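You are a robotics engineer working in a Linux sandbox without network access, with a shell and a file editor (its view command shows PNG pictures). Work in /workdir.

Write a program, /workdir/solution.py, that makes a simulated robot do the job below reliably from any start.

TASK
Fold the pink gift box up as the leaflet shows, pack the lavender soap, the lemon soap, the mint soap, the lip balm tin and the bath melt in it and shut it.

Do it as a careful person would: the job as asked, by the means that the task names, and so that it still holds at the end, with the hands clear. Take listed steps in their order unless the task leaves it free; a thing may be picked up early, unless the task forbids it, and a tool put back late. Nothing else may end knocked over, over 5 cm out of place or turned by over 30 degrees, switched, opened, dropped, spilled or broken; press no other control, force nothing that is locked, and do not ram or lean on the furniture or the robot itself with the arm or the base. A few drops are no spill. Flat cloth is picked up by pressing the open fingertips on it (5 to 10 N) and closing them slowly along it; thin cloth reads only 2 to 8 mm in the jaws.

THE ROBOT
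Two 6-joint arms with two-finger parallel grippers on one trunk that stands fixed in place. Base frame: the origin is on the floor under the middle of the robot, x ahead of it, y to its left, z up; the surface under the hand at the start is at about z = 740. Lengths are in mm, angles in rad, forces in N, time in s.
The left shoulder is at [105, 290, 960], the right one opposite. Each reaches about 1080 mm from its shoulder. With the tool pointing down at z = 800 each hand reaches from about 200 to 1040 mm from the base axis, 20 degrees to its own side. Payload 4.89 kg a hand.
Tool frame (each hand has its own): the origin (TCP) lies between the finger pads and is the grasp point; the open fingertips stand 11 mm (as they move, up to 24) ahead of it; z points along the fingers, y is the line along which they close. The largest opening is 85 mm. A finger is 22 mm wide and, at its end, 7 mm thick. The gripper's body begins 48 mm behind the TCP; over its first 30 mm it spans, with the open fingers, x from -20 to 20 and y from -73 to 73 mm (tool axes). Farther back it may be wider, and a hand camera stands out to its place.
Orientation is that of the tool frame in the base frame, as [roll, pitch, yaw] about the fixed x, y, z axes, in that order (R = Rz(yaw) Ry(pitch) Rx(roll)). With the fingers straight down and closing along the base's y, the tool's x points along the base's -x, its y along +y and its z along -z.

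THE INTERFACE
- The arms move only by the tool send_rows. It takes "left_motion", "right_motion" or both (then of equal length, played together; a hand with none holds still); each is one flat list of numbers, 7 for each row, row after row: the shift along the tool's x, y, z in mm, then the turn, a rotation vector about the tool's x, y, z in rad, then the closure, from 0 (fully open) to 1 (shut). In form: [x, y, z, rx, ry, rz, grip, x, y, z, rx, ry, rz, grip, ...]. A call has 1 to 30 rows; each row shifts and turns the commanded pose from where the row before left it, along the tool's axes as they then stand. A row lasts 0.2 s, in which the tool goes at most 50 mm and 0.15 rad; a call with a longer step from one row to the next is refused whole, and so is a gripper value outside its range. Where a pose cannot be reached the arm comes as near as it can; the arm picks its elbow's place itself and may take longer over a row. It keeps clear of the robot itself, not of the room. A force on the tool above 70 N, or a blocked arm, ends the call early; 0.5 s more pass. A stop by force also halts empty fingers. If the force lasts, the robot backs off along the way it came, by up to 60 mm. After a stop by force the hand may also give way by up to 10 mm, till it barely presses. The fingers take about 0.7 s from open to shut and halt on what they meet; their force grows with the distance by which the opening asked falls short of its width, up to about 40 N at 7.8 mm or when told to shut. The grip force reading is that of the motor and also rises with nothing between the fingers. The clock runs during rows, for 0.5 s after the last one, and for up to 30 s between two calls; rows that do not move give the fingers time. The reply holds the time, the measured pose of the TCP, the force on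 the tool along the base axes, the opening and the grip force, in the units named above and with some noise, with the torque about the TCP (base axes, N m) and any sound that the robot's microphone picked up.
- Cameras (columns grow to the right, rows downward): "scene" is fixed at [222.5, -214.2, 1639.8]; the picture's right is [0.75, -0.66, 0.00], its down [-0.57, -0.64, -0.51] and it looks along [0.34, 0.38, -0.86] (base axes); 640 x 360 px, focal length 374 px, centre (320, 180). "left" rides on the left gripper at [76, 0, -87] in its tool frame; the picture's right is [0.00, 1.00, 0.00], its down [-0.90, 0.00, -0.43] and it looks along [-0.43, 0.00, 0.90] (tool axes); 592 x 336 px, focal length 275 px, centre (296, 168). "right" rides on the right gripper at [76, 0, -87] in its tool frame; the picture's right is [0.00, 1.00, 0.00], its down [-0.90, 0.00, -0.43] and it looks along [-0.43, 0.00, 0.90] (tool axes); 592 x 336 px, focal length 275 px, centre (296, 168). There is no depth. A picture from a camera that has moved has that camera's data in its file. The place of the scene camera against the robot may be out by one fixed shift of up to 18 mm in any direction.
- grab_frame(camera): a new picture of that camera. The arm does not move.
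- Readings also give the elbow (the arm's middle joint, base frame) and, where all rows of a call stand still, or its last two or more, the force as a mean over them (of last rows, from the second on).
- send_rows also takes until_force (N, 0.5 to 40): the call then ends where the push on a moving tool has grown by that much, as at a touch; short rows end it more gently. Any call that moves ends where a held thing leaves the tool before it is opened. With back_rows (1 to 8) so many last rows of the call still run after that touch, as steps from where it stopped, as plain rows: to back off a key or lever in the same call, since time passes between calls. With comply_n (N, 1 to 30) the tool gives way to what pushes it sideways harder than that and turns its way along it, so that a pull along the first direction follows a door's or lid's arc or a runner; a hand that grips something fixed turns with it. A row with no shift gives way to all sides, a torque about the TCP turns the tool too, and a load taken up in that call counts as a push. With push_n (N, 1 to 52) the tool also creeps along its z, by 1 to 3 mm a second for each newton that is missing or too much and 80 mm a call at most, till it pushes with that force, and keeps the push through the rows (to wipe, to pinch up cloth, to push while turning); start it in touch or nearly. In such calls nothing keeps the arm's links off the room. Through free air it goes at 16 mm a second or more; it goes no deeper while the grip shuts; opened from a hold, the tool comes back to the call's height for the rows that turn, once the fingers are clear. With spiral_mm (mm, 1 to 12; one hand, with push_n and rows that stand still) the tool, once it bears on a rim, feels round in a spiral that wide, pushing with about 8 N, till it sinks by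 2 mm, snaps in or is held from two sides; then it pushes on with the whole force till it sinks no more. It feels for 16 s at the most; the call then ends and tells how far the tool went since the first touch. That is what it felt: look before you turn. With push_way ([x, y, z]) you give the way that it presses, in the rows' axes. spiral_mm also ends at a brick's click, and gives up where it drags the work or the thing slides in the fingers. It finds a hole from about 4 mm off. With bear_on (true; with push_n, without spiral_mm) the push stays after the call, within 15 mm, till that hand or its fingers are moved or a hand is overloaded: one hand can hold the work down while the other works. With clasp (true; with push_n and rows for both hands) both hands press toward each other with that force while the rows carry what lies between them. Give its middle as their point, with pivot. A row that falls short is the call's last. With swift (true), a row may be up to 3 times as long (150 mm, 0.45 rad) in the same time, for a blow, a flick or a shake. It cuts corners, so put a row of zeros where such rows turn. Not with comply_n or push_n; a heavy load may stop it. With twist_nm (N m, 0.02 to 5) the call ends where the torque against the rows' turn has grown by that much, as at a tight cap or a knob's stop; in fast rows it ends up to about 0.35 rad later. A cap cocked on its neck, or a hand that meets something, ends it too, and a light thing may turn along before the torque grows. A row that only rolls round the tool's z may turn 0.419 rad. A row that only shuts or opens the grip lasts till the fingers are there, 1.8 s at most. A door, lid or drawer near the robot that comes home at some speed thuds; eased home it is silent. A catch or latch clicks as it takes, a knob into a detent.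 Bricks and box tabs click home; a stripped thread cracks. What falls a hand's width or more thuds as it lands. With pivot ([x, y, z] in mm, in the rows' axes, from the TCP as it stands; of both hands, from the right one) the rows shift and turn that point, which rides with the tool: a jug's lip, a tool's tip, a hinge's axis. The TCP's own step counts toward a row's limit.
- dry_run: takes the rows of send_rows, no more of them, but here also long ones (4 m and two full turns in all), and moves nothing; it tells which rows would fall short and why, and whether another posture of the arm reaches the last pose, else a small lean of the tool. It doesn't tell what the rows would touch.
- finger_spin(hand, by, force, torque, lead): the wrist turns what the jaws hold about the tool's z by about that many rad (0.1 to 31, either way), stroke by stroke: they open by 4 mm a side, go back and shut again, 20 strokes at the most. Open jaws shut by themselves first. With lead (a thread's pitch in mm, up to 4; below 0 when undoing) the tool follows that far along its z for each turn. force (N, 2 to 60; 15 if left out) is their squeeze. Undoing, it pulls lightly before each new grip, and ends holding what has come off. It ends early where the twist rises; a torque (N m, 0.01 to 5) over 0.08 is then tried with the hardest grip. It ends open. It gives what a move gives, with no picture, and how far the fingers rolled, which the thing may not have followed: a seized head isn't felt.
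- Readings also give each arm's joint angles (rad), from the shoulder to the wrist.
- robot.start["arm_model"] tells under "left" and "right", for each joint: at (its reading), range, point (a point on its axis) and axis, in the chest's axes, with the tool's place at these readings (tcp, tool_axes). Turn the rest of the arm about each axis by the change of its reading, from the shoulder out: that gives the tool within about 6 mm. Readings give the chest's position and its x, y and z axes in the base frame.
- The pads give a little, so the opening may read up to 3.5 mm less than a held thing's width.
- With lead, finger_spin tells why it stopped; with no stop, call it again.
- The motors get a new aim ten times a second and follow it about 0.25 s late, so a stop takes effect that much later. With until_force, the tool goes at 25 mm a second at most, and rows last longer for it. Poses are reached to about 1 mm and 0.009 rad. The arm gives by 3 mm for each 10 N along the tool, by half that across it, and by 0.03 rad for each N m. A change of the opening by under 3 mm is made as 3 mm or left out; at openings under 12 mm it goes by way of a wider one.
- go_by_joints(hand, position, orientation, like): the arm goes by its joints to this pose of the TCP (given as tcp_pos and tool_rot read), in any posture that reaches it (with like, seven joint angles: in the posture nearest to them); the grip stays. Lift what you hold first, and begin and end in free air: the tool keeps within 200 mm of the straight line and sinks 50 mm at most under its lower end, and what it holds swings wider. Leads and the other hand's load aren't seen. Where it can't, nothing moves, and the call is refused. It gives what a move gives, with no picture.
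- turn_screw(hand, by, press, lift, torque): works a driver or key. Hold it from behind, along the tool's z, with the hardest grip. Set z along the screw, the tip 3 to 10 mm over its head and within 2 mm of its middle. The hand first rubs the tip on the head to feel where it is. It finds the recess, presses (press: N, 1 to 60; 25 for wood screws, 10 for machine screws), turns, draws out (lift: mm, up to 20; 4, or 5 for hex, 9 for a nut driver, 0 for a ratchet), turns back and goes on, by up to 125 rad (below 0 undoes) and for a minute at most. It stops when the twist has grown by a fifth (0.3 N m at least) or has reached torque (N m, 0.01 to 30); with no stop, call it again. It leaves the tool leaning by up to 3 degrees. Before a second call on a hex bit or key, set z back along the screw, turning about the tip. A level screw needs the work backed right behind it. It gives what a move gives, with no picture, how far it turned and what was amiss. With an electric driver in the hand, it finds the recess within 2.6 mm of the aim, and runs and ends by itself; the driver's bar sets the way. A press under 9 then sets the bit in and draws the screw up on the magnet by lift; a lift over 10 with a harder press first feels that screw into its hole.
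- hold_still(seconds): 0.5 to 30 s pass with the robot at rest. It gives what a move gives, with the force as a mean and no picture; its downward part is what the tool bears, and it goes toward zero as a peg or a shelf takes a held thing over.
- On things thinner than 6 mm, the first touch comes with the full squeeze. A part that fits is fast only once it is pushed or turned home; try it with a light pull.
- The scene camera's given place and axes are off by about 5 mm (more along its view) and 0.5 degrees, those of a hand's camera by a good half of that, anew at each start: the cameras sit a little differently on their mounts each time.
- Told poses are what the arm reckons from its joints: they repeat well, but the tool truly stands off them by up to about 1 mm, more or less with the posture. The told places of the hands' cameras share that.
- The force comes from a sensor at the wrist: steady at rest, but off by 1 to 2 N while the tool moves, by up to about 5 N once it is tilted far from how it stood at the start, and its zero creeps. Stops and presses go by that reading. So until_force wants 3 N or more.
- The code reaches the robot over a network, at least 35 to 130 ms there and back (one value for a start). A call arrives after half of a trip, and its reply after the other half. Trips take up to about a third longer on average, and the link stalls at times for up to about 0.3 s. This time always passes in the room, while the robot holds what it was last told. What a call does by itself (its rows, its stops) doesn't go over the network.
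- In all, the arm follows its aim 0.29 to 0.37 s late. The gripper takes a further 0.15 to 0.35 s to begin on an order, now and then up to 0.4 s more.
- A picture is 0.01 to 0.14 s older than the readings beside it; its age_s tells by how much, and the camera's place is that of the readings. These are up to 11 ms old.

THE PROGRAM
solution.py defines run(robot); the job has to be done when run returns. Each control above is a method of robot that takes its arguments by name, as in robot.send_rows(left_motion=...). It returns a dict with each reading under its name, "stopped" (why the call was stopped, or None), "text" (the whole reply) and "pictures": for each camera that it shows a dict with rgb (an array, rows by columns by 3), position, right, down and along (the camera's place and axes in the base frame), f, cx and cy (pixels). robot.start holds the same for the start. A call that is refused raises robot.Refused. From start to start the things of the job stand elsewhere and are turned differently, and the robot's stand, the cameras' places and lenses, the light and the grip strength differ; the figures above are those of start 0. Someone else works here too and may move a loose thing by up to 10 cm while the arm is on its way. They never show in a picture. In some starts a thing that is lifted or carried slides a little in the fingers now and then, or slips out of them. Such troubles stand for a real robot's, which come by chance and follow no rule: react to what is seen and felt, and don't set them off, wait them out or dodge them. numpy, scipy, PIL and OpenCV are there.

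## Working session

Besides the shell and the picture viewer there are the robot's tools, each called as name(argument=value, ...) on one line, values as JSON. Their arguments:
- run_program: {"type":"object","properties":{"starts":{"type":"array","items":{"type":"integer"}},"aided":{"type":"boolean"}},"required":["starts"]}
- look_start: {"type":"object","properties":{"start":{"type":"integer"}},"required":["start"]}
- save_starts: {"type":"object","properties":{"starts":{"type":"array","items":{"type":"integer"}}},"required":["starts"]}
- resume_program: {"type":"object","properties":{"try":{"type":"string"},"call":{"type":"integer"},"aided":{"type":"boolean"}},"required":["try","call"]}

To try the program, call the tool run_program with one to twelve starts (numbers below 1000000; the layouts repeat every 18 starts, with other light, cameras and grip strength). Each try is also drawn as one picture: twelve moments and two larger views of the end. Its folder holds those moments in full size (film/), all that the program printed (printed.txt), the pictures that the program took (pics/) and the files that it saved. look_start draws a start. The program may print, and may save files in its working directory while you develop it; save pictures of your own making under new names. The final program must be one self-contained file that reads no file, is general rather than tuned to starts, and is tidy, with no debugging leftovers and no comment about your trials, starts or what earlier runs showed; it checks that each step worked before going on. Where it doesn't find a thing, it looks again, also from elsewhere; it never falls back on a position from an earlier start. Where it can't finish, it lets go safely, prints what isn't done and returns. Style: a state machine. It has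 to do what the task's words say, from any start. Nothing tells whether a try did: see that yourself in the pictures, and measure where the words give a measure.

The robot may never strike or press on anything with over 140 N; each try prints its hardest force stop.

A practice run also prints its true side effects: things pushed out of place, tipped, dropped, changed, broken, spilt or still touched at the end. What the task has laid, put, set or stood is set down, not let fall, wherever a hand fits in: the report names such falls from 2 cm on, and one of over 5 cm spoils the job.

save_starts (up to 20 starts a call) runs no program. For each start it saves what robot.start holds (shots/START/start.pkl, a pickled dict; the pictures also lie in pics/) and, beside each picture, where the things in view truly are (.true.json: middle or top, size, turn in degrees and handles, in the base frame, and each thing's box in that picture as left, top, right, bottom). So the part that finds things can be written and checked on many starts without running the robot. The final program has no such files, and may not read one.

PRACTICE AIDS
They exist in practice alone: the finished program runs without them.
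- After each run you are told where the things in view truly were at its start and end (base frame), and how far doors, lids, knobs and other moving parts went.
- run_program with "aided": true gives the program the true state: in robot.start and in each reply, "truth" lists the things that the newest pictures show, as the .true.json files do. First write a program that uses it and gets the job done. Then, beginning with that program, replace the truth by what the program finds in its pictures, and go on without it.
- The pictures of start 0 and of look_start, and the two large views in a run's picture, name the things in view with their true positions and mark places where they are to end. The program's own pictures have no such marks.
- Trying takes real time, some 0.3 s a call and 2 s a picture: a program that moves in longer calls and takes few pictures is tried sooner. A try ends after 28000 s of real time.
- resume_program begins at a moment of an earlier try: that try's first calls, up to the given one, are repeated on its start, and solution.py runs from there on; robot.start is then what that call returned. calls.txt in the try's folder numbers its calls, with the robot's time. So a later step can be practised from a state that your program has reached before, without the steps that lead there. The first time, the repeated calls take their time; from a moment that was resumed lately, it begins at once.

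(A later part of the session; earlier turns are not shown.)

run_program(starts=[59,60,63,55,67,68,69,84,70,54,58,65], aided=true)

```text
start 59: the program ran to its end; ended at 641 s after 298 calls; force stops 0; side effects: none; picture: runs/038_start59/film.png
truly, at the start (base frame, mm): pink gift box middle [490.0, 186.0, 741.0], turned -117.0 degrees; lavender soap middle [560.0, -41.0, 753.0], turned -139.0 degrees; pink gift box inside top [492.0, 185.0, 743.0], turned -117.0 degrees; lemon soap middle [498.0, -95.0, 753.0], turned -139.0 degrees; mint soap middle [602.0, -89.0, 753.0], turned -139.0 degrees; lip balm tin middle [541.0, -145.0, 753.0], turned -139.0 degrees; bath melt middle [614.0, -163.0, 753.0], turned -139.0 degrees; pink gift box left back ear middle [632.0, 244.0, 741.0], turned to 0.0 degrees (shut 90.0, open 0.0); pink gift box left lid wing middle [716.0, 190.0, 741.0], turned to 0.0 degrees (shut 90.0, open 0.0); white treat tray middle [572.0, -115.0, 747.0], turned -139.0 degrees; pink gift box left side middle [542.0, 289.0, 741.0], turned to 0.0 degrees (shut 90.0, open 0.0); gift box leaflet middle [962.0, 170.0, 873.0], turned -95.0 degrees; pink gift box back wall middle [580.0, 140.0, 741.0], turned to -0.0 degrees (shut 90.0, open 0.0); pink gift box lid middle [665.0, 97.0, 741.0], turned to 0.0 degrees (shut 90.0, open 0.0); pink gift box left front ear middle [451.0, 335.0, 741.0], turned to -0.0 degrees (shut 90.0, open 0.0); yellow towel middle [674.0, -474.0, 765.0], its own corners [[714.0, -415.0, 747.0], [774.0, -547.0, 757.0], [670.0, -517.0, 813.0], [590.0, -415.0, 747.0]], 30% lying open
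truly, at the end (base frame, mm): pink gift box right lid wing middle [505.0, 137.0, 771.0], turned to 97.7 degrees (shut 90.0, open 0.0); pink gift box left lid wing middle [473.0, 303.0, 771.0], turned to 98.1 degrees (shut 90.0, open 0.0); pink gift box right side middle [504.0, 129.0, 766.0], turned to 89.2 degrees (shut 90.0, open 0.0); pink gift box left side middle [468.0, 309.0, 766.0], turned to 89.8 degrees (shut 90.0, open 0.0); pink gift box lid middle [492.0, 220.0, 789.0], turned to 91.4 degrees (shut 90.0, open 0.0); pink gift box wall top middle [414.0, 205.0, 790.0], turned to 85.1 degrees (shut 90.0, open 0.0); pink gift box back wall middle [562.0, 234.0, 766.0], turned to 89.1 degrees (shut 90.0, open 0.0); pink gift box lid flap middle [422.0, 207.0, 769.0], turned to 88.6 degrees (shut 90.0, open 0.0); pink gift box inner wall middle [418.0, 206.0, 766.0], turned to 94.0 degrees (shut 90.0, open 0.0); pink gift box front wall middle [411.0, 204.0, 766.0], turned to 89.4 degrees (shut 90.0, open 0.0); white treat tray middle [572.0, -116.0, 747.0], turned -139.0 degrees; gift box leaflet middle [962.0, 170.0, 873.0], turned -95.0 degrees
truly, parts that move: pink gift box left back ear turns from 90 (shut) to 0 (open) degrees: 0 at the start, -76.2 to 163 on the way, 89.5 at the end; pink gift box left lid wing turns from 90 (shut) to 0 (open) degrees: 0 at the start, 0 to 172 on the way, 98.1 at the end; pink gift box left side turns from 90 (shut) to 0 (open) degrees: 0 at the start, 0 to 160.2 on the way, 89.8 at the end; pink gift box back wall turns from 90 (shut) to 0 (open) degrees: -0 at the start, -0.4 to 90.5 on the way, 89.1 at the end; pink gift box lid turns from 90 (shut) to 0 (open) degrees: 0 at the start, 0 to 91.4 on the way, 91.4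 at the end; pink gift box left front ear turns from 90 (shut) to 0 (open) degrees: -0 at the start, -76.2 to 164 on the way, 89.6 at the end; pink gift box front wall turns from 90 (shut) to 0 (open) degrees: -0 at the start, -0 to 90.5 on the way, 89.4 at the end; pink gift box wall top turns from 90 (shut) to 0 (open) degrees: -0 at the start, -0 to 85.2 on the way, 85.1 at the end

start 60: the program ran to its end; ended at 959 s after 480 calls; force stops 0; side effects: none; picture: runs/038_start60/film.png
truly, at the start (base frame, mm): pink gift box middle [477.0, 114.0, 741.0], turned 19.0 degrees; lavender soap middle [418.0, -244.0, 753.0], turned -30.0 degrees; pink gift box inside top [477.0, 115.0, 743.0], turned 19.0 degrees; lemon soap middle [489.0, -285.0, 753.0], turned -30.0 degrees; mint soap middle [449.0, -189.0, 753.0], turned -30.0 degrees; lip balm tin middle [522.0, -229.0, 753.0], turned -30.0 degrees; bath melt middle [516.0, -153.0, 753.0], turned -30.0 degrees; yellow towel middle [674.0, -474.0, 765.0], its own corners [[714.0, -415.0, 747.0], [774.0, -547.0, 757.0], [670.0, -517.0, 813.0], [590.0, -415.0, 747.0]], 30% lying open; small towel tub middle [700.0, -475.0, 762.0], turned -90.0 degrees; pink gift box right front ear middle [620.0, 54.0, 741.0], turned to -0.0 degrees (shut 90.0, open 0.0); pink gift box right side middle [587.0, 151.0, 741.0], turned to 0.0 degrees (shut 90.0, open 0.0); pink gift box front wall middle [510.0, 18.0, 741.0], turned to -0.0 degrees (shut 90.0, open 0.0); pink gift box wall top middle [519.0, -7.0, 741.0], turned to -0.0 degrees (shut 90.0, open 0.0); pink gift box inner wall middle [527.0, -33.0, 741.0], turned to -0.0 degrees (shut 90.0, open 0.0); pink gift box right back ear middle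 [554.0, 246.0, 741.0], turned to 0.0 degrees (shut 90.0, open 0.0); pink gift box back wall middle [445.0, 209.0, 741.0], turned to -0.0 degrees (shut 90.0, open 0.0)
truly, at the end (base frame, mm): pink gift box left lid wing middle [454.0, 219.0, 772.0], turned to 97.3 degrees (shut 90.0, open 0.0); pink gift box right lid wing middle [514.0, 61.0, 772.0], turned to 97.1 degrees (shut 90.0, open 0.0); pink gift box left side middle [448.0, 224.0, 766.0], turned to 91.6 degrees (shut 90.0, open 0.0); pink gift box right side middle [513.0, 54.0, 766.0], turned to 91.6 degrees (shut 90.0, open 0.0); pink gift box lid middle [487.0, 141.0, 790.0], turned to 92.3 degrees (shut 90.0, open 0.0); pink gift box wall top middle [412.0, 113.0, 790.0], turned to 87.6 degrees (shut 90.0, open 0.0); pink gift box back wall middle [553.0, 167.0, 766.0], turned to 87.4 degrees (shut 90.0, open 0.0); pink gift box lid flap middle [420.0, 116.0, 771.0], turned to 87.3 degrees (shut 90.0, open 0.0); pink gift box inner wall middle [415.0, 114.0, 766.0], turned to 91.6 degrees (shut 90.0, open 0.0); pink gift box front wall middle [409.0, 111.0, 766.0], turned to 89.4 degrees (shut 90.0, open 0.0); white treat tray middle [484.0, -208.0, 747.0], turned -30.0 degrees
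truly, parts that move: pink gift box right front ear turns from 90 (shut) to 0 (open) degrees: -0 at the start, -71.6 to 162.6 on the way, 89.6 at the end; pink gift box right side turns from 90 (shut) to 0 (open) degrees: 0 at the start, 0 to 158.7 on the way, 91.6 at the end; pink gift box front wall turns from 90 (shut) to 0 (open) degrees: -0 at the start, -0 to 90.6 on the way, 89.4 at the end; pink gift box wall top turns from 90 (shut) to 0 (open) degrees: -0 at the start, -0 to 87.7 on the way, 87.6 at the end; pink gift box inner wall turns from 90 (shut) to 0 (open) degrees: -0 at the start, -0 to 126.8 on the way, 91.6 at the end; pink gift box right back ear turns from 90 (shut) to 0 (open) degrees: 0 at the start, -71.6 to 163.3 on the way, 89.5 at the end; pink gift box back wall turns from 90 (shut) to 0 (open) degrees: -0 at the start, -0.2 to 90.6 on the way, 87.4 at the end; pink gift box right lid wing turns from 90 (shut) to 0 (open) degrees: 0 at the start, 0 to 172 on the way, 97.1 at the end

start 63: the program ran to its end; ended at 750 s after 364 calls; force stops 0; side effects: none; picture: runs/038_start63/film.png
truly, at the start (base frame, mm): pink gift box middle [454.0, 233.0, 741.0], turned 14.0 degrees; lavender soap middle [345.0, -61.0, 753.0], turned -72.0 degrees; pink gift box inside top [453.0, 235.0, 743.0], turned 14.0 degrees; lemon soap middle [370.0, -139.0, 753.0], turned -72.0 degrees; mint soap middle [405.0, -41.0, 753.0], turned -72.0 degrees; lip balm tin middle [433.0, -119.0, 753.0], turned -72.0 degrees; bath melt middle [479.0, -59.0, 753.0], turned -72.0 degrees; pink gift box right side middle [566.0, 261.0, 741.0], turned to 0.0 degrees (shut 90.0, open 0.0); pink gift box right back ear middle [541.0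, 358.0, 741.0], turned to 0.0 degrees (shut 90.0, open 0.0); pink gift box right front ear middle [591.0, 162.0, 741.0], turned to -0.0 degrees (shut 90.0, open 0.0); pink gift box back wall middle [429.0, 331.0, 741.0], turned to -0.0 degrees (shut 90.0, open 0.0); pink gift box front wall middle [478.0, 135.0, 741.0], turned to -0.0 degrees (shut 90.0, open 0.0); pink gift box right lid wing middle [507.0, 452.0, 741.0], turned to 0.0 degrees (shut 90.0, open 0.0); pink gift box wall top middle [485.0, 109.0, 741.0], turned to -0.0 degrees (shut 90.0, open 0.0); pink gift box lid middle [406.0, 423.0, 741.0], turned to 0.0 degrees (shut 90.0, open 0.0); pink gift box inner wall middle [492.0, 83.0, 741.0], turned to 0.0 degrees (shut 90.0, open 0.0)
truly, at the end (base frame, mm): pink gift box right lid wing middle [472.0, 125.0, 772.0], turned to 98.0 degrees (shut 90.0, open 0.0); pink gift box left lid wing middle [413.0, 283.0, 772.0], turned to 97.8 degrees (shut 90.0, open 0.0); pink gift box right side middle [470.0, 116.0, 766.0], turned to 89.7 degrees (shut 90.0, open 0.0); pink gift box left side middle [407.0, 288.0, 766.0], turned to 89.4 degrees (shut 90.0, open 0.0); pink gift box lid middle [445.0, 205.0, 790.0], turned to 92.0 degrees (shut 90.0, open 0.0); pink gift box wall top middle [370.0, 177.0, 790.0], turned to 83.4 degrees (shut 90.0, open 0.0); pink gift box back wall middle [511.0, 229.0, 766.0], turned to 87.3 degrees (shut 90.0, open 0.0); pink gift box lid flap middle [377.0, 180.0, 771.0], turned to 87.5 degrees (shut 90.0, open 0.0); pink gift box inner wall middle [373.0, 178.0, 767.0], turned to 95.7 degrees (shut 90.0, open 0.0); pink gift box front wall middle [366.0, 176.0, 766.0], turned to 89.4 degrees (shut 90.0, open 0.0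); white treat tray middle [420.0, -82.0, 747.0], turned -70.0 degrees
truly, parts that move: pink gift box right side turns from 90 (shut) to 0 (open) degrees: 0 at the start, 0 to 158.8 on the way, 89.7 at the end; pink gift box right back ear turns from 90 (shut) to 0 (open) degrees: 0 at the start, -71.7 to 162.7 on the way, 89.4 at the end; pink gift box right front ear turns from 90 (shut) to 0 (open) degrees: -0 at the start, -71.7 to 162.3 on the way, 89.6 at the end; pink gift box back wall turns from 90 (shut) to 0 (open) degrees: -0 at the start, -0.3 to 90.5 on the way, 87.3 at the end; pink gift box front wall turns from 90 (shut) to 0 (open) degrees: -0 at the start, -0 to 90.6 on the way, 89.4 at the end; pink gift box right lid wing turns from 90 (shut) to 0 (open) degrees: 0 at the start, 0 to 172 on the way, 98 at the end; pink gift box wall top turns from 90 (shut) to 0 (open) degrees: -0 at the start, -0 to 83.5 on the way, 83.4 at the end; pink gift box lid turns from 90 (shut) to 0 (open) degrees: 0 at the start, 0 to 92 on the way, 92 at the end

start 55: the program ran to its end; ended at 724 s after 346 calls; force stops 0; side effects: none; picture: runs/038_start55/film.png
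truly, at the start (base frame, mm): pink gift box middle [439.0, 111.0, 741.0], turned -75.0 degrees; lavender soap middle [430.0, -253.0, 753.0], turned 78.0 degrees; pink gift box inside top [441.0, 111.0, 743.0], turned -75.0 degrees; lemon soap middle [448.0, -173.0, 753.0], turned 78.0 degrees; mint soap middle [367.0, -240.0, 753.0], turned 78.0 degrees; lip balm tin middle [383.0, -158.0, 753.0], turned 78.0 degrees; bath melt middle [313.0, -187.0, 753.0], turned 78.0 degrees; pink gift box back wall middle [536.0, 138.0, 741.0], turned to -0.0 degrees (shut 90.0, open 0.0); pink gift box right back ear middle [567.0, 26.0, 741.0], turned to 0.0 degrees (shut 90.0, open 0.0); pink gift box lid middle [629.0, 163.0, 741.0], turned to 0.0 degrees (shut 90.0, open 0.0); pink gift box right lid wing middle [659.0, 62.0, 741.0], turned to 0.0 degrees (shut 90.0, open 0.0); pink gift box right side middle [470.0, -1.0, 741.0], turned to 0.0 degrees (shut 90.0, open 0.0); yellow towel middle [574.0, -474.0, 765.0], its own corners [[614.0, -414.0, 747.0], [674.0, -547.0, 757.0], [571.0, -516.0, 813.0], [490.0, -414.0, 747.0]], 30% lying open; pink gift box left back ear middle [505.0, 249.0, 741.0], turned to 0.0 degrees (shut 90.0, open 0.0); small towel tub middle [600.0, -475.0, 762.0], turned -90.0 degrees; pink gift box left lid wing middle [603.0, 265.0, 741.0], turned to 0.0 degrees (shut 90.0, open 0.0)
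truly, at the end (base frame, mm): pink gift box left lid wing middle [391.0, 197.0, 770.0], turned to 98.0 degrees (shut 90.0, open 0.0); pink gift box right lid wing middle [490.0, 61.0, 770.0], turned to 97.9 degrees (shut 90.0, open 0.0); pink gift box left side middle [385.0, 202.0, 766.0], turned to 89.5 degrees (shut 90.0, open 0.0); pink gift box right side middle [493.0, 53.0, 766.0], turned to 89.2 degrees (shut 90.0, open 0.0); pink gift box lid middle [443.0, 131.0, 788.0], turned to 91.1 degrees (shut 90.0, open 0.0); pink gift box wall top middle [379.0, 84.0, 790.0], turned to 88.0 degrees (shut 90.0, open 0.0); pink gift box back wall middle [501.0, 173.0, 766.0], turned to 90.0 degrees (shut 90.0, open 0.0); pink gift box lid flap middle [385.0, 89.0, 767.0], turned to 89.1 degrees (shut 90.0, open 0.0); pink gift box inner wall middle [383.0, 87.0, 766.0], turned to 91.1 degrees (shut 90.0, open 0.0); pink gift box front wall middle [377.0, 82.0, 766.0], turned to 89.4 degrees (shut 90.0, open 0.0); white treat tray middle [376.0, -201.0, 747.0], turned 78.0 degrees; gift box leaflet middle [875.0, 201.0, 873.0], turned -94.0 degrees
truly, parts that move: pink gift box back wall turns from 90 (shut) to 0 (open) degrees: -0 at the start, -0.1 to 90.5 on the way, 90 at the end; pink gift box right back ear turns from 90 (shut) to 0 (open) degrees: 0 at the start, -76.3 to 162.4 on the way, 89.6 at the end; pink gift box lid turns from 90 (shut) to 0 (open) degrees: 0 at the start, 0 to 91.1 on the way, 91.1 at the end; pink gift box right lid wing turns from 90 (shut) to 0 (open) degrees: 0 at the start, 0 to 172 on the way, 97.9 at the end; pink gift box right side turns from 90 (shut) to 0 (open) degrees: 0 at the start, 0 to 160.2 on the way, 89.2 at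 the end; pink gift box left back ear turns from 90 (shut) to 0 (open) degrees: 0 at the start, -75.6 to 162.1 on the way, 89.6 at the end; pink gift box left lid wing turns from 90 (shut) to 0 (open) degrees: 0 at the start, 0 to 172 on the way, 98 at the end; pink gift box left side turns from 90 (shut) to 0 (open) degrees: 0 at the start, 0 to 160 on the way, 89.5 at the end

start 67: the program ran to its end; ended at 696 s after 345 calls; force stops 0; side effects: none; picture: runs/038_start67/film.png
truly, at the start (base frame, mm): pink gift box middle [447.0, 172.0, 741.0], turned -64.0 degrees; lavender soap middle [523.0, -93.0, 753.0], turned 144.0 degrees; pink gift box inside top [448.0, 172.0, 743.0], turned -64.0 degrees; lemon soap middle [457.0, -45.0, 753.0], turned 144.0 degrees; mint soap middle [486.0, -145.0, 753.0], turned 144.0 degrees; lip balm tin middle [417.0, -98.0, 753.0], turned 144.0 degrees; bath melt middle [416.0, -173.0, 753.0], turned 144.0 degrees; pink gift box lid flap middle [704.0, 298.0, 741.0], turned to 0.0 degrees (shut 90.0, open 0.0); pink gift box lid middle [623.0, 258.0, 741.0], turned to 0.0 degrees (shut 90.0, open 0.0); pink gift box left lid wing middle [579.0, 354.0, 741.0], turned to 0.0 degrees (shut 90.0, open 0.0); white treat tray middle [453.0, -121.0, 747.0], turned 144.0 degrees; gift box leaflet middle [923.0, 174.0, 873.0], turned -88.0 degrees; pink gift box right lid wing middle [672.0, 165.0, 741.0], turned to 0.0 degrees (shut 90.0, open 0.0); pink gift box back wall middle [537.0, 216.0, 741.0], turned to -0.0 degrees (shut 90.0, open 0.0); pink gift box left back ear middle [486.0, 319.0, 741.0], turned to 0.0 degrees (shut 90.0, open 0.0); yellow towel middle [624.0, -424.0, 765.0], its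 own corners [[664.0, -365.0, 747.0], [724.0, -497.0, 757.0], [620.0, -467.0, 813.0], [540.0, -365.0, 747.0]], 30% lying open
truly, at the end (base frame, mm): pink gift box left lid wing middle [444.0, 282.0, 770.0], turned to 97.9 degrees (shut 90.0, open 0.0); pink gift box right lid wing middle [503.0, 124.0, 770.0], turned to 97.8 degrees (shut 90.0, open 0.0); pink gift box left side middle [439.0, 288.0, 766.0], turned to 89.7 degrees (shut 90.0, open 0.0); pink gift box right side middle [503.0, 116.0, 766.0], turned to 89.3 degrees (shut 90.0, open 0.0); pink gift box lid middle [476.0, 204.0, 788.0], turned to 92.2 degrees (shut 90.0, open 0.0); pink gift box wall top middle [402.0, 176.0, 790.0], turned to 87.5 degrees (shut 90.0, open 0.0); pink gift box back wall middle [543.0, 229.0, 766.0], turned to 88.9 degrees (shut 90.0, open 0.0); pink gift box lid flap middle [409.0, 179.0, 767.0], turned to 87.8 degrees (shut 90.0, open 0.0); pink gift box inner wall middle [405.0, 178.0, 766.0], turned to 91.6 degrees (shut 90.0, open 0.0); pink gift box front wall middle [399.0, 175.0, 766.0], turned to 89.4 degrees (shut 90.0, open 0.0); white treat tray middle [453.0, -122.0, 747.0], turned 144.0 degrees; gift box leaflet middle [923.0, 174.0, 873.0], turned -88.0 degrees
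truly, parts that move: pink gift box lid flap turns from 90 (shut) to 0 (open) degrees: 0 at the start, 0 to 118.4 on the way, 87.8 at the end; pink gift box lid turns from 90 (shut) to 0 (open) degrees: 0 at the start, 0 to 92.2 on the way, 92.2 at the end; pink gift box left lid wing turns from 90 (shut) to 0 (open) degrees: 0 at the start, 0 to 172 on the way, 97.9 at the end; pink gift box right lid wing turns from 90 (shut) to 0 (open) degrees: 0 at the start, 0 to 172 on the way, 97.8 at the end; pink gift box back wall turns from 90 (shut) to 0 (open) degrees: -0 at the start, -0 to 90.5 on the way, 88.9 at the end; pink gift box left back ear turns from 90 (shut) to 0 (open) degrees: 0 at the start, -76.4 to 162.5 on the way, 89.5 at the end; pink gift box left side turns from 90 (shut) to 0 (open) degrees: 0 at the start, 0 to 160.2 on the way, 89.7 at the end; pink gift box right front ear turns from 90 (shut) to 0 (open) degrees: -0 at the start, -76.3 to 162.4 on the way, 89.6 at the end

start 68: the program ran to its end; ended at 670 s after 310 calls; force stops 0; side effects: none; picture: runs/038_start68/film.png
truly, at the start (base frame, mm): pink gift box middle [480.0, 222.0, 741.0], turned -107.0 degrees; lavender soap middle [339.0, -41.0, 753.0], turned -75.0 degrees; pink gift box inside top [482.0, 222.0, 743.0], turned -107.0 degrees; lemon soap middle [361.0, -120.0, 753.0], turned -75.0 degrees; mint soap middle [401.0, -24.0, 753.0], turned -75.0 degrees; lip balm tin middle [425.0, -103.0, 753.0], turned -75.0 degrees; bath melt middle [473.0, -45.0, 753.0], turned -75.0 degrees; pink gift box left back ear middle [611.0, 302.0, 741.0], turned to 0.0 degrees (shut 90.0, open 0.0); pink gift box left lid wing middle [702.0, 263.0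, 741.0], turned to 0.0 degrees (shut 90.0, open 0.0); pink gift box left side middle [515.0, 333.0, 741.0], turned to 0.0 degrees (shut 90.0, open 0.0); yellow towel middle [624.0, -424.0, 765.0], its own corners [[664.0, -365.0, 747.0], [724.0, -497.0, 757.0], [620.0, -467.0, 813.0], [540.0, -365.0, 747.0]], 30% lying open; small towel tub middle [650.0, -425.0, 762.0], turned -90.0 degrees; white treat tray middle [412.0, -62.0, 747.0], turned -75.0 degrees; pink gift box right lid wing middle [639.0, 62.0, 741.0], turned to 0.0 degrees (shut 90.0, open 0.0); gift box leaflet middle [932.0, 242.0, 873.0], turned -90.0 degrees; pink gift box back wall middle [577.0, 192.0, 741.0], turned to -0.0 degrees (shut 90.0, open 0.0)
truly, at the end (base frame, mm): pink gift box right lid wing middle [471.0, 124.0, 771.0], turned to 97.7 degrees (shut 90.0, open 0.0); pink gift box left lid wing middle [412.0, 282.0, 771.0], turned to 98.1 degrees (shut 90.0, open 0.0); pink gift box right side middle [471.0, 116.0, 766.0], turned to 89.2 degrees (shut 90.0, open 0.0); pink gift box left side middle [407.0, 288.0, 766.0], turned to 89.8 degrees (shut 90.0, open 0.0); pink gift box lid middle [444.0, 204.0, 789.0], turned to 91.5 degrees (shut 90.0, open 0.0); pink gift box wall top middle [370.0, 176.0, 790.0], turned to 87.1 degrees (shut 90.0, open 0.0); pink gift box back wall middle [511.0, 229.0, 766.0], turned to 89.1 degrees (shut 90.0, open 0.0); pink gift box lid flap middle [377.0, 179.0, 768.0], turned to 88.5 degrees (shut 90.0, open 0.0); pink gift box inner wall middle [374.0, 178.0, 766.0], turned to 92.0 degrees (shut 90.0, open 0.0); pink gift box front wall middle [367.0, 175.0, 766.0], turned to 89.4 degrees (shut 90.0, open 0.0); white treat tray middle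 [412.0, -62.0, 747.0], turned -75.0 degrees
truly, parts that move: pink gift box left back ear turns from 90 (shut) to 0 (open) degrees: 0 at the start, -75.1 to 162.2 on the way, 89.5 at the end; pink gift box left lid wing turns from 90 (shut) to 0 (open) degrees: 0 at the start, 0 to 172 on the way, 98.1 at the end; pink gift box left side turns from 90 (shut) to 0 (open) degrees: 0 at the start, 0 to 159.8 on the way, 89.8 at the end; pink gift box right lid wing turns from 90 (shut) to 0 (open) degrees: 0 at the start, 0 to 172 on the way, 97.7 at the end; pink gift box back wall turns from 90 (shut) to 0 (open) degrees: -0 at the start, -0.1 to 90.5 on the way, 89.1 at the end; pink gift box left front ear turns from 90 (shut) to 0 (open) degrees: -0 at the start, -75.1 to 162.9 on the way, 89.6 at the end; pink gift box front wall turns from 90 (shut) to 0 (open) degrees: -0 at the start, -0 to 90.6 on the way, 89.4 at the end; pink gift box wall top turns from 90 (shut) to 0 (open) degrees: -0 at the start, -0 to 87.4 on the way, 87.1 at the end

start 69: the program ran to its end; ended at 667 s after 315 calls; force stops 0; side effects: none; picture: runs/038_start69/film.png
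truly, at the start (base frame, mm): pink gift box middle [559.0, 80.0, 741.0], turned -77.0 degrees; lavender soap middle [518.0, -157.0, 753.0], turned -86.0 degrees; pink gift box inside top [561.0, 81.0, 743.0], turned -77.0 degrees; lemon soap middle [523.0, -239.0, 753.0], turned -86.0 degrees; mint soap middle [582.0, -153.0, 753.0], turned -86.0 degrees; lip balm tin middle [589.0, -236.0, 753.0], turned -86.0 degrees; bath melt middle [648.0, -189.0, 753.0], turned -86.0 degrees; pink gift box front wall middle [461.0, 59.0, 741.0], turned to -0.0 degrees (shut 90.0, open 0.0); pink gift box back wall middle [658.0, 102.0, 741.0], turned to -0.0 degrees (shut 90.0, open 0.0); pink gift box left side middle [534.0, 193.0, 741.0], turned to 0.0 degrees (shut 90.0, open 0.0); pink gift box right side middle [585.0, -32.0, 741.0], turned to 0.0 degrees (shut 90.0, open 0.0); pink gift box wall top middle [434.0, 53.0, 741.0], turned to -0.0 degrees (shut 90.0, open 0.0); pink gift box left front ear middle [434.0, 171.0, 741.0], turned to -0.0 degrees (shut 90.0, open 0.0); yellow towel middle [674.0, -474.0, 765.0], its own corners [[714.0, -414.0, 747.0], [774.0, -547.0, 757.0], [671.0, -516.0, 813.0], [590.0, -414.0, 747.0]], 30% lying open; pink gift box left back ear middle [632.0, 215.0, 741.0], turned to 0.0 degrees (shut 90.0, open 0.0); pink gift box inner wall middle [408.0, 47.0, 741.0], turned to 0.0 degrees (shut 90.0, open 0.0)
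truly, at the end (base frame, mm): pink gift box left lid wing middle [470.0, 195.0, 769.0], turned to 98.0 degrees (shut 90.0, open 0.0); pink gift box right lid wing middle [529.0, 37.0, 769.0], turned to 97.7 degrees (shut 90.0, open 0.0); pink gift box left side middle [465.0, 201.0, 766.0], turned to 90.0 degrees (shut 90.0, open 0.0); pink gift box right side middle [528.0, 29.0, 766.0], turned to 89.4 degrees (shut 90.0, open 0.0); pink gift box lid middle [501.0, 117.0, 787.0], turned to 92.2 degrees (shut 90.0, open 0.0); pink gift box wall top middle [428.0, 89.0, 790.0], turned to 88.3 degrees (shut 90.0, open 0.0); pink gift box back wall middle [568.0, 142.0, 766.0], turned to 89.5 degrees (shut 90.0, open 0.0); pink gift box lid flap middle [435.0, 92.0, 765.0], turned to 87.9 degrees (shut 90.0, open 0.0); pink gift box inner wall middle [431.0, 90.0, 766.0], turned to 90.8 degrees (shut 90.0, open 0.0); pink gift box front wall middle [424.0, 88.0, 766.0], turned to 89.4 degrees (shut 90.0, open 0.0); white treat tray middle [585.0, -193.0, 747.0], turned -86.0 degrees
truly, parts that move: pink gift box front wall turns from 90 (shut) to 0 (open) degrees: -0 at the start, -0 to 90.6 on the way, 89.4 at the end; pink gift box back wall turns from 90 (shut) to 0 (open) degrees: -0 at the start, -0.2 to 90.5 on the way, 89.5 at the end; pink gift box left side turns from 90 (shut) to 0 (open) degrees: 0 at the start, 0 to 160.1 on the way, 90 at the end; pink gift box right side turns from 90 (shut) to 0 (open) degrees: 0 at the start, 0 to 159.9 on the way, 89.4 at the end; pink gift box wall top turns from 90 (shut) to 0 (open) degrees: -0 at the start, -0 to 88.4 on the way, 88.3 at the end; pink gift box left front ear turns from 90 (shut) to 0 (open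) degrees: -0 at the start, -76.1 to 164.5 on the way, 89.6 at the end; pink gift box left back ear turns from 90 (shut) to 0 (open) degrees: 0 at the start, -76.1 to 163 on the way, 89.6 at the end; pink gift box inner wall turns from 90 (shut) to 0 (open) degrees: 0 at the start, 0 to 130.5 on the way, 90.8 at the end

start 84: the program ran to its end; ended at 777 s after 399 calls; force stops 0; side effects: none; picture: runs/038_start84/film.png
truly, at the start (base frame, mm): pink gift box middle [472.0, 88.0, 741.0], turned -54.0 degrees; lavender soap middle [255.0, -178.0, 753.0], turned -91.0 degrees; pink gift box inside top [474.0, 89.0, 743.0], turned -54.0 degrees; lemon soap middle [255.0, -260.0, 753.0], turned -91.0 degrees; mint soap middle [319.0, -179.0, 753.0], turned -91.0 degrees; lip balm tin middle [321.0, -262.0, 753.0], turned -91.0 degrees; bath melt middle [383.0, -220.0, 753.0], turned -91.0 degrees; yellow towel middle [574.0, -524.0, 765.0], its own corners [[614.0, -464.0, 747.0], [674.0, -597.0, 757.0], [571.0, -566.0, 813.0], [490.0, -464.0, 747.0]], 30% lying open; pink gift box right side middle [540.0, -6.0, 741.0], turned to 0.0 degrees (shut 90.0, open 0.0); small towel tub middle [600.0, -525.0, 762.0], turned -90.0 degrees; pink gift box right back ear middle [621.0, 53.0, 741.0], turned to 0.0 degrees (shut 90.0, open 0.0); pink gift box back wall middle [554.0, 147.0, 741.0], turned to -0.0 degrees (shut 90.0, open 0.0); pink gift box right front ear middle [457.0, -66.0, 741.0], turned to -0.0 degrees (shut 90.0, open 0.0); pink gift box right lid wing middle [695.0, 120.0, 741.0], turned to 0.0 degrees (shut 90.0, open 0.0); pink gift box front wall middle [391.0, 28.0, 741.0], turned to -0.0 degrees (shut 90.0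, open 0.0); pink gift box lid middle [631.0, 203.0, 741.0], turned to 0.0 degrees (shut 90.0, open 0.0)
truly, at the end (base frame, mm): pink gift box left lid wing middle [390.0, 178.0, 770.0], turned to 97.8 degrees (shut 90.0, open 0.0); pink gift box right lid wing middle [464.0, 26.0, 770.0], turned to 97.6 degrees (shut 90.0, open 0.0); pink gift box left side middle [383.0, 182.0, 766.0], turned to 90.3 degrees (shut 90.0, open 0.0); pink gift box right side middle [463.0, 18.0, 766.0], turned to 89.3 degrees (shut 90.0, open 0.0); pink gift box lid middle [429.0, 103.0, 788.0], turned to 93.4 degrees (shut 90.0, open 0.0); pink gift box wall top middle [357.0, 68.0, 790.0], turned to 89.2 degrees (shut 90.0, open 0.0); pink gift box back wall middle [493.0, 134.0, 766.0], turned to 87.5 degrees (shut 90.0, open 0.0); pink gift box lid flap middle [364.0, 72.0, 768.0], turned to 86.3 degrees (shut 90.0, open 0.0); pink gift box inner wall middle [360.0, 70.0, 766.0], turned to 89.9 degrees (shut 90.0, open 0.0); pink gift box front wall middle [354.0, 67.0, 766.0], turned to 89.4 degrees (shut 90.0, open 0.0); white treat tray middle [319.0, -219.0, 747.0], turned -90.0 degrees; gift box leaflet middle [875.0, 85.0, 873.0], turned -88.0 degrees
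truly, parts that move: pink gift box right side turns from 90 (shut) to 0 (open) degrees: 0 at the start, 0 to 160.2 on the way, 89.3 at the end; pink gift box right back ear turns from 90 (shut) to 0 (open) degrees: 0 at the start, -76.5 to 163.9 on the way, 89.4 at the end; pink gift box back wall turns from 90 (shut) to 0 (open) degrees: -0 at the start, -0.1 to 90.5 on the way, 87.5 at the end; pink gift box right front ear turns from 90 (shut) to 0 (open) degrees: -0 at the start, -76.5 to 165 on the way, 89.6 at the end; pink gift box right lid wing turns from 90 (shut) to 0 (open) degrees: 0 at the start, 0 to 172 on the way, 97.6 at the end; pink gift box front wall turns from 90 (shut) to 0 (open) degrees: -0 at the start, -0.1 to 90.6 on the way, 89.4 at the end; pink gift box lid turns from 90 (shut) to 0 (open) degrees: 0 at the start, 0 to 93.4 on the way, 93.4 at the end; pink gift box left lid wing turns from 90 (shut) to 0 (open) degrees: 0 at the start, 0 to 172 on the way, 97.8 at the end

start 70: the program ran to its end; ended at 796 s after 373 calls; force stops 0; side effects: none; picture: runs/038_start70/film.png
truly, at the start (base frame, mm): pink gift box middle [451.0, 358.0, 741.0], turned -82.0 degrees; lavender soap middle [422.0, -78.0, 753.0], turned -16.0 degrees; pink gift box inside top [453.0, 358.0, 743.0], turned -82.0 degrees; lemon soap middle [501.0, -100.0, 753.0], turned -16.0 degrees; mint soap middle [440.0, -16.0, 753.0], turned -16.0 degrees; lip balm tin middle [520.0, -37.0, 753.0], turned -16.0 degrees; bath melt middle [496.0, 34.0, 753.0], turned -16.0 degrees; pink gift box lid middle [646.0, 384.0, 741.0], turned to 0.0 degrees (shut 90.0, open 0.0); pink gift box right lid wing middle [662.0, 280.0, 741.0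], turned to 0.0 degrees (shut 90.0, open 0.0); pink gift box lid flap middle [736.0, 396.0, 741.0], turned to 0.0 degrees (shut 90.0, open 0.0); pink gift box back wall middle [551.0, 371.0, 741.0], turned to -0.0 degrees (shut 90.0, open 0.0); pink gift box left lid wing middle [635.0, 488.0, 741.0], turned to 0.0 degrees (shut 90.0, open 0.0); pink gift box right back ear middle [565.0, 257.0, 741.0], turned to 0.0 degrees (shut 90.0, open 0.0); pink gift box left back ear middle [535.0, 485.0, 741.0], turned to 0.0 degrees (shut 90.0, open 0.0); gift box leaflet middle [915.0, 258.0, 873.0], turned -90.0 degrees; pink gift box right side middle [466.0, 243.0, 741.0], turned to 0.0 degrees (shut 90.0, open 0.0)
truly, at the end (base frame, mm): pink gift box left lid wing middle [416.0, 314.0, 771.0], turned to 98.0 degrees (shut 90.0, open 0.0); pink gift box right lid wing middle [475.0, 156.0, 771.0], turned to 97.8 degrees (shut 90.0, open 0.0); pink gift box left side middle [410.0, 319.0, 766.0], turned to 89.9 degrees (shut 90.0, open 0.0); pink gift box right side middle [473.0, 148.0, 766.0], turned to 89.4 degrees (shut 90.0, open 0.0); pink gift box lid middle [448.0, 236.0, 789.0], turned to 93.1 degrees (shut 90.0, open 0.0); pink gift box wall top middle [373.0, 208.0, 790.0], turned to 84.9 degrees (shut 90.0, open 0.0); pink gift box back wall middle [514.0, 261.0, 766.0], turned to 87.4 degrees (shut 90.0, open 0.0); pink gift box lid flap middle [380.0, 211.0, 768.0], turned to 86.5 degrees (shut 90.0, open 0.0); pink gift box inner wall middle [376.0, 209.0, 766.0], turned to 94.2 degrees (shut 90.0, open 0.0); pink gift box front wall middle [369.0, 207.0, 766.0], turned to 89.4 degrees (shut 90.0, open 0.0); white treat tray middle [478.0, -27.0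, 747.0], turned -16.0 degrees; gift box leaflet middle [915.0, 258.0, 873.0], turned -90.0 degrees
truly, parts that move: pink gift box lid turns from 90 (shut) to 0 (open) degrees: 0 at the start, 0 to 93.1 on the way, 93.1 at the end; pink gift box right lid wing turns from 90 (shut) to 0 (open) degrees: 0 at the start, 0 to 172 on the way, 97.8 at the end; pink gift box lid flap turns from 90 (shut) to 0 (open) degrees: 0 at the start, 0 to 118.7 on the way, 86.5 at the end; pink gift box back wall turns from 90 (shut) to 0 (open) degrees: -0 at the start, -0.4 to 90.5 on the way, 87.4 at the end; pink gift box left lid wing turns from 90 (shut) to 0 (open) degrees: 0 at the start, 0 to 172 on the way, 98 at the end; pink gift box right back ear turns from 90 (shut) to 0 (open) degrees: 0 at the start, -73.7 to 162.2 on the way, 89.4 at the end; pink gift box left back ear turns from 90 (shut) to 0 (open) degrees: 0 at the start, -76.1 to 162.6 on the way, 89.4 at the end; pink gift box right side turns from 90 (shut) to 0 (open) degrees: 0 at the start, 0 to 159.4 on the way, 89.4 at the end

start 54: the program ran to its end; ended at 912 s after 450 calls; force stops 0; side effects: none; picture: runs/038_start54/film.png
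truly, at the start (base frame, mm): pink gift box middle [579.0, 308.0, 741.0], turned -38.0 degrees; lavender soap middle [619.0, -43.0, 753.0], turned 123.0 degrees; pink gift box inside top [580.0, 309.0, 743.0], turned -38.0 degrees; lemon soap middle [575.0, 26.0, 753.0], turned 123.0 degrees; mint soap middle [565.0, -77.0, 753.0], turned 123.0 degrees; lip balm tin middle [519.0, -8.0, 753.0], turned 123.0 degrees; bath melt middle [490.0, -78.0, 753.0], turned 123.0 degrees; white treat tray middle [544.0, -43.0, 747.0], turned 123.0 degrees; pink gift box left side middle [488.0, 379.0, 741.0], turned to 0.0 degrees (shut 90.0, open 0.0); pink gift box front wall middle [516.0, 229.0, 741.0], turned to -0.0 degrees (shut 90.0, open 0.0); pink gift box back wall middle [641.0, 387.0, 741.0], turned to -0.0 degrees (shut 90.0, open 0.0); pink gift box wall top middle [500.0, 207.0, 741.0], turned to -0.0 degrees (shut 90.0, open 0.0); pink gift box left front ear middle [425.0, 299.0, 741.0], turned to -0.0 degrees (shut 90.0, open 0.0); pink gift box right side middle [670.0, 237.0, 741.0], turned to 0.0 degrees (shut 90.0, open 0.0); pink gift box left back ear middle [549.0, 458.0, 741.0], turned to 0.0 degrees (shut 90.0, open 0.0); pink gift box inner wall middle [483.0, 186.0, 741.0], turned to 0.0 degrees (shut 90.0, open 0.0)
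truly, at the end (base frame, mm): pink gift box middle [433.0, 201.0, 741.0], turned -69.0 degrees; lavender soap middle [466.0, 214.0, 752.0], turned 21.0 degrees; pink gift box inside top [434.0, 201.0, 743.0], turned -69.0 degrees; lemon soap middle [472.0, 159.0, 752.0], turned 111.0 degrees; mint soap middle [436.0, 254.0, 752.0], turned 111.0 degrees; lip balm tin middle [413.0, 159.0, 752.0], turned 120.0 degrees; bath melt middle [394.0, 223.0, 752.0], turned 134.0 degrees; pink gift box lid flap middle [519.0, 233.0, 930.0], turned to 66.0 degrees (shut 90.0, open 0.0); pink gift box right lid wing middle [547.0, 154.0, 853.0], turned to 98.0 degrees (shut 90.0, open 0.0); pink gift box left lid wing middle [487.0, 312.0, 853.0], turned to 98.2 degrees (shut 90.0, open 0.0); pink gift box lid middle [534.0, 239.0, 850.0], turned to 39.1 degrees (shut 90.0, open 0.0); pink gift box right back ear middle [526.0, 166.0, 766.0], turned to 86.2 degrees (shut 90.0, open 0.0); pink gift box left back ear middle [480.0, 287.0, 765.0], turned to 87.0 degrees (shut 90.0, open 0.0); pink gift box left side middle [400.0, 286.0, 766.0], turned to 90.0 degrees (shut 90.0, open 0.0); pink gift box right side middle [465.0, 115.0, 766.0], turned to 89.1 degrees (shut 90.0, open 0.0); pink gift box back wall middle [519.0, 233.0, 760.0], turned to 50.0 degrees (shut 90.0, open 0.0)
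truly, parts that move: pink gift box left side turns from 90 (shut) to 0 (open) degrees: 0 at the start, 0 to 159.5 on the way, 90 at the end; pink gift box front wall turns from 90 (shut) to 0 (open) degrees: -0 at the start, -0 to 90.6 on the way, 89.4 at the end; pink gift box back wall turns from 90 (shut) to 0 (open) degrees: -0 at the start, -0.2 to 90.5 on the way, 50 at the end; pink gift box wall top turns from 90 (shut) to 0 (open) degrees: -0 at the start, -0 to 87.3 on the way, 87.2 at the end; pink gift box left front ear turns from 90 (shut) to 0 (open) degrees: -0 at the start, -74.2 to 162.1 on the way, 89.6 at the end; pink gift box right side turns from 90 (shut) to 0 (open) degrees: 0 at the start, 0 to 159.3 on the way, 89.1 at the end; pink gift box left back ear turns from 90 (shut) to 0 (open) degrees: 0 at the start, -74.2 to 162.3 on the way, 87 at the end; pink gift box inner wall turns from 90 (shut) to 0 (open) degrees: 0 at the start, 0 to 127.7 on the way, 92 at the end

start 58: the program ran to its end; ended at 900 s after 450 calls; force stops 0; side effects: none; picture: runs/038_start58/film.png
truly, at the start (base frame, mm): pink gift box middle [446.0, 214.0, 741.0], turned -78.0 degrees; lavender soap middle [334.0, -142.0, 753.0], turned -69.0 degrees; pink gift box inside top [448.0, 215.0, 743.0], turned -78.0 degrees; lemon soap middle [363.0, -219.0, 753.0], turned -69.0 degrees; mint soap middle [394.0, -120.0, 753.0], turned -69.0 degrees; lip balm tin middle [425.0, -197.0, 753.0], turned -69.0 degrees; bath melt middle [468.0, -134.0, 753.0], turned -69.0 degrees; yellow towel middle [624.0, -524.0, 765.0], its own corners [[664.0, -465.0, 747.0], [724.0, -597.0, 757.0], [620.0, -567.0, 813.0], [540.0, -465.0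, 747.0]], 30% lying open; small towel tub middle [650.0, -525.0, 762.0], turned -90.0 degrees; pink gift box back wall middle [545.0, 236.0, 741.0], turned to -0.0 degrees (shut 90.0, open 0.0); pink gift box right back ear middle [569.0, 123.0, 741.0], turned to 0.0 degrees (shut 90.0, open 0.0); pink gift box right side middle [471.0, 101.0, 741.0], turned to 0.0 degrees (shut 90.0, open 0.0); pink gift box lid middle [638.0, 256.0, 741.0], turned to 0.0 degrees (shut 90.0, open 0.0); pink gift box right lid wing middle [663.0, 154.0, 741.0], turned to 0.0 degrees (shut 90.0, open 0.0); pink gift box left back ear middle [520.0, 348.0, 741.0], turned to 0.0 degrees (shut 90.0, open 0.0); pink gift box left side middle [422.0, 327.0, 741.0], turned to 0.0 degrees (shut 90.0, open 0.0)
truly, at the end (base frame, mm): pink gift box left lid wing middle [437.0, 250.0, 771.0], turned to 98.1 degrees (shut 90.0, open 0.0); pink gift box right lid wing middle [499.0, 93.0, 771.0], turned to 97.8 degrees (shut 90.0, open 0.0); pink gift box left side middle [431.0, 256.0, 766.0], turned to 90.2 degrees (shut 90.0, open 0.0); pink gift box right side middle [498.0, 85.0, 766.0], turned to 89.2 degrees (shut 90.0, open 0.0); pink gift box lid middle [471.0, 173.0, 789.0], turned to 92.7 degrees (shut 90.0, open 0.0); pink gift box wall top middle [396.0, 144.0, 790.0], turned to 82.4 degrees (shut 90.0, open 0.0); pink gift box back wall middle [537.0, 199.0, 766.0], turned to 87.5 degrees (shut 90.0, open 0.0); pink gift box lid flap middle [404.0, 147.0, 769.0], turned to 86.9 degrees (shut 90.0, open 0.0); pink gift box inner wall middle [399.0, 145.0, 767.0], turned to 96.7 degrees (shut 90.0, open 0.0); pink gift box front wall middle [393.0, 142.0, 766.0], turned to 89.4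 degrees (shut 90.0, open 0.0); white treat tray middle [408.0, -157.0, 747.0], turned -69.0 degrees; gift box leaflet middle [927.0, 92.0, 873.0], turned -88.0 degrees
truly, parts that move: pink gift box back wall turns from 90 (shut) to 0 (open) degrees: -0 at the start, -0 to 90.5 on the way, 87.5 at the end; pink gift box right back ear turns from 90 (shut) to 0 (open) degrees: 0 at the start, -74.1 to 162.4 on the way, 89.4 at the end; pink gift box right side turns from 90 (shut) to 0 (open) degrees: 0 at the start, 0 to 159.5 on the way, 89.2 at the end; pink gift box lid turns from 90 (shut) to 0 (open) degrees: 0 at the start, 0 to 92.7 on the way, 92.7 at the end; pink gift box right lid wing turns from 90 (shut) to 0 (open) degrees: 0 at the start, 0 to 172 on the way, 97.8 at the end; pink gift box left back ear turns from 90 (shut) to 0 (open) degrees: 0 at the start, -76.5 to 162 on the way, 89.4 at the end; pink gift box left side turns from 90 (shut) to 0 (open) degrees: 0 at the start, 0 to 160.2 on the way, 90.2 at the end; pink gift box left lid wing turns from 90 (shut) to 0 (open) degrees: 0 at the start, 0 to 172 on the way, 98.1 at the end

start 65: the program ran to its end; ended at 1313 s after 683 calls; force stops 0; side effects: lip balm tin was let fall 2 cm into its place; picture: runs/038_start65/film.png
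truly, at the start (base frame, mm): pink gift box middle [453.0, 192.0, 741.0], turned -105.0 degrees; lavender soap middle [451.0, -79.0, 753.0], turned -153.0 degrees; pink gift box inside top [455.0, 192.0, 743.0], turned -105.0 degrees; lemon soap middle [377.0, -115.0, 753.0], turned -153.0 degrees; mint soap middle [479.0, -136.0, 753.0], turned -153.0 degrees; lip balm tin middle [406.0, -175.0, 753.0], turned -153.0 degrees; bath melt middle [472.0, -211.0, 753.0], turned -153.0 degrees; pink gift box back wall middle [551.0, 167.0, 741.0], turned to -0.0 degrees (shut 90.0, open 0.0); pink gift box left back ear middle [580.0, 279.0, 741.0], turned to 0.0 degrees (shut 90.0, open 0.0); pink gift box lid middle [643.0, 143.0, 741.0], turned to 0.0 degrees (shut 90.0, open 0.0); pink gift box right back ear middle [521.0, 55.0, 741.0], turned to 0.0 degrees (shut 90.0, open 0.0); pink gift box left side middle [483.0, 304.0, 741.0], turned to 0.0 degrees (shut 90.0, open 0.0); yellow towel middle [624.0, -424.0, 765.0], its own corners [[664.0, -365.0, 747.0], [724.0, -497.0, 757.0], [620.0, -467.0, 813.0], [540.0, -365.0, 747.0]], 30% lying open; pink gift box right side middle [424.0, 80.0, 741.0], turned to 0.0 degrees (shut 90.0, open 0.0); pink gift box left lid wing middle [673.0, 244.0, 741.0], turned to 0.0 degrees (shut 90.0, open 0.0); pink gift box right lid wing middle [620.0, 40.0, 741.0], turned to 0.0 degrees (shut 90.0, open 0.0)
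truly, at the end (base frame, mm): pink gift box middle [469.0, 189.0, 741.0], turned -70.0 degrees; lavender soap middle [501.0, 200.0, 752.0], turned -159.0 degrees; pink gift box inside top [471.0, 190.0, 743.0], turned -70.0 degrees; lemon soap middle [506.0, 147.0, 752.0], turned -69.0 degrees; mint soap middle [470.0, 241.0, 752.0], turned -69.0 degrees; lip balm tin middle [432.0, -112.0, 764.0], turned 153.0 degrees; bath melt middle [451.0, 146.0, 752.0], turned -115.0 degrees; pink gift box left lid wing middle [587.0, 322.0, 836.0], turned to 98.3 degrees (shut 90.0, open 0.0); pink gift box left side middle [438.0, 275.0, 766.0], turned to 89.8 degrees (shut 90.0, open 0.0); pink gift box wall top middle [400.0, 164.0, 790.0], turned to 86.3 degrees (shut 90.0, open 0.0); pink gift box left back ear middle [518.0, 276.0, 766.0], turned to 86.0 degrees (shut 90.0, open 0.0); pink gift box lid flap middle [670.0, 263.0, 887.0], turned to 65.3 degrees (shut 90.0, open 0.0); pink gift box inner wall middle [404.0, 165.0, 766.0], turned to 92.8 degrees (shut 90.0, open 0.0); pink gift box front wall middle [397.0, 163.0, 766.0], turned to 89.4 degrees (shut 90.0, open 0.0); pink gift box lid middle [626.0, 246.0, 821.0], turned to 0.3 degrees (shut 90.0, open 0.0); pink gift box back wall middle [558.0, 222.0, 757.0], turned to 41.2 degrees (shut 90.0, open 0.0)
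truly, parts that move: pink gift box back wall turns from 90 (shut) to 0 (open) degrees: -0 at the start, -0.1 to 90.7 on the way, 41.2 at the end; pink gift box left back ear turns from 90 (shut) to 0 (open) degrees: 0 at the start, -75.8 to 160.9 on the way, 86 at the end; pink gift box lid turns from 90 (shut) to 0 (open) degrees: 0 at the start, -0.5 to 4.9 on the way, 0.3 at the end; pink gift box right back ear turns from 90 (shut) to 0 (open) degrees: 0 at the start, -75.1 to 161.3 on the way, 85.1 at the end; pink gift box left side turns from 90 (shut) to 0 (open) degrees: 0 at the start, 0 to 160 on the way, 89.8 at the end; pink gift box right side turns from 90 (shut) to 0 (open) degrees: 0 at the start, 0 to 159.8 on the way, 89 at the end; pink gift box left lid wing turns from 90 (shut) to 0 (open) degrees: 0 at the start, 0 to 172 on the way, 98.3 at the end; pink gift box right lid wing turns from 90 (shut) to 0 (open) degrees: 0 at the start, 0 to 172 on the way, 98.2 at the end
```

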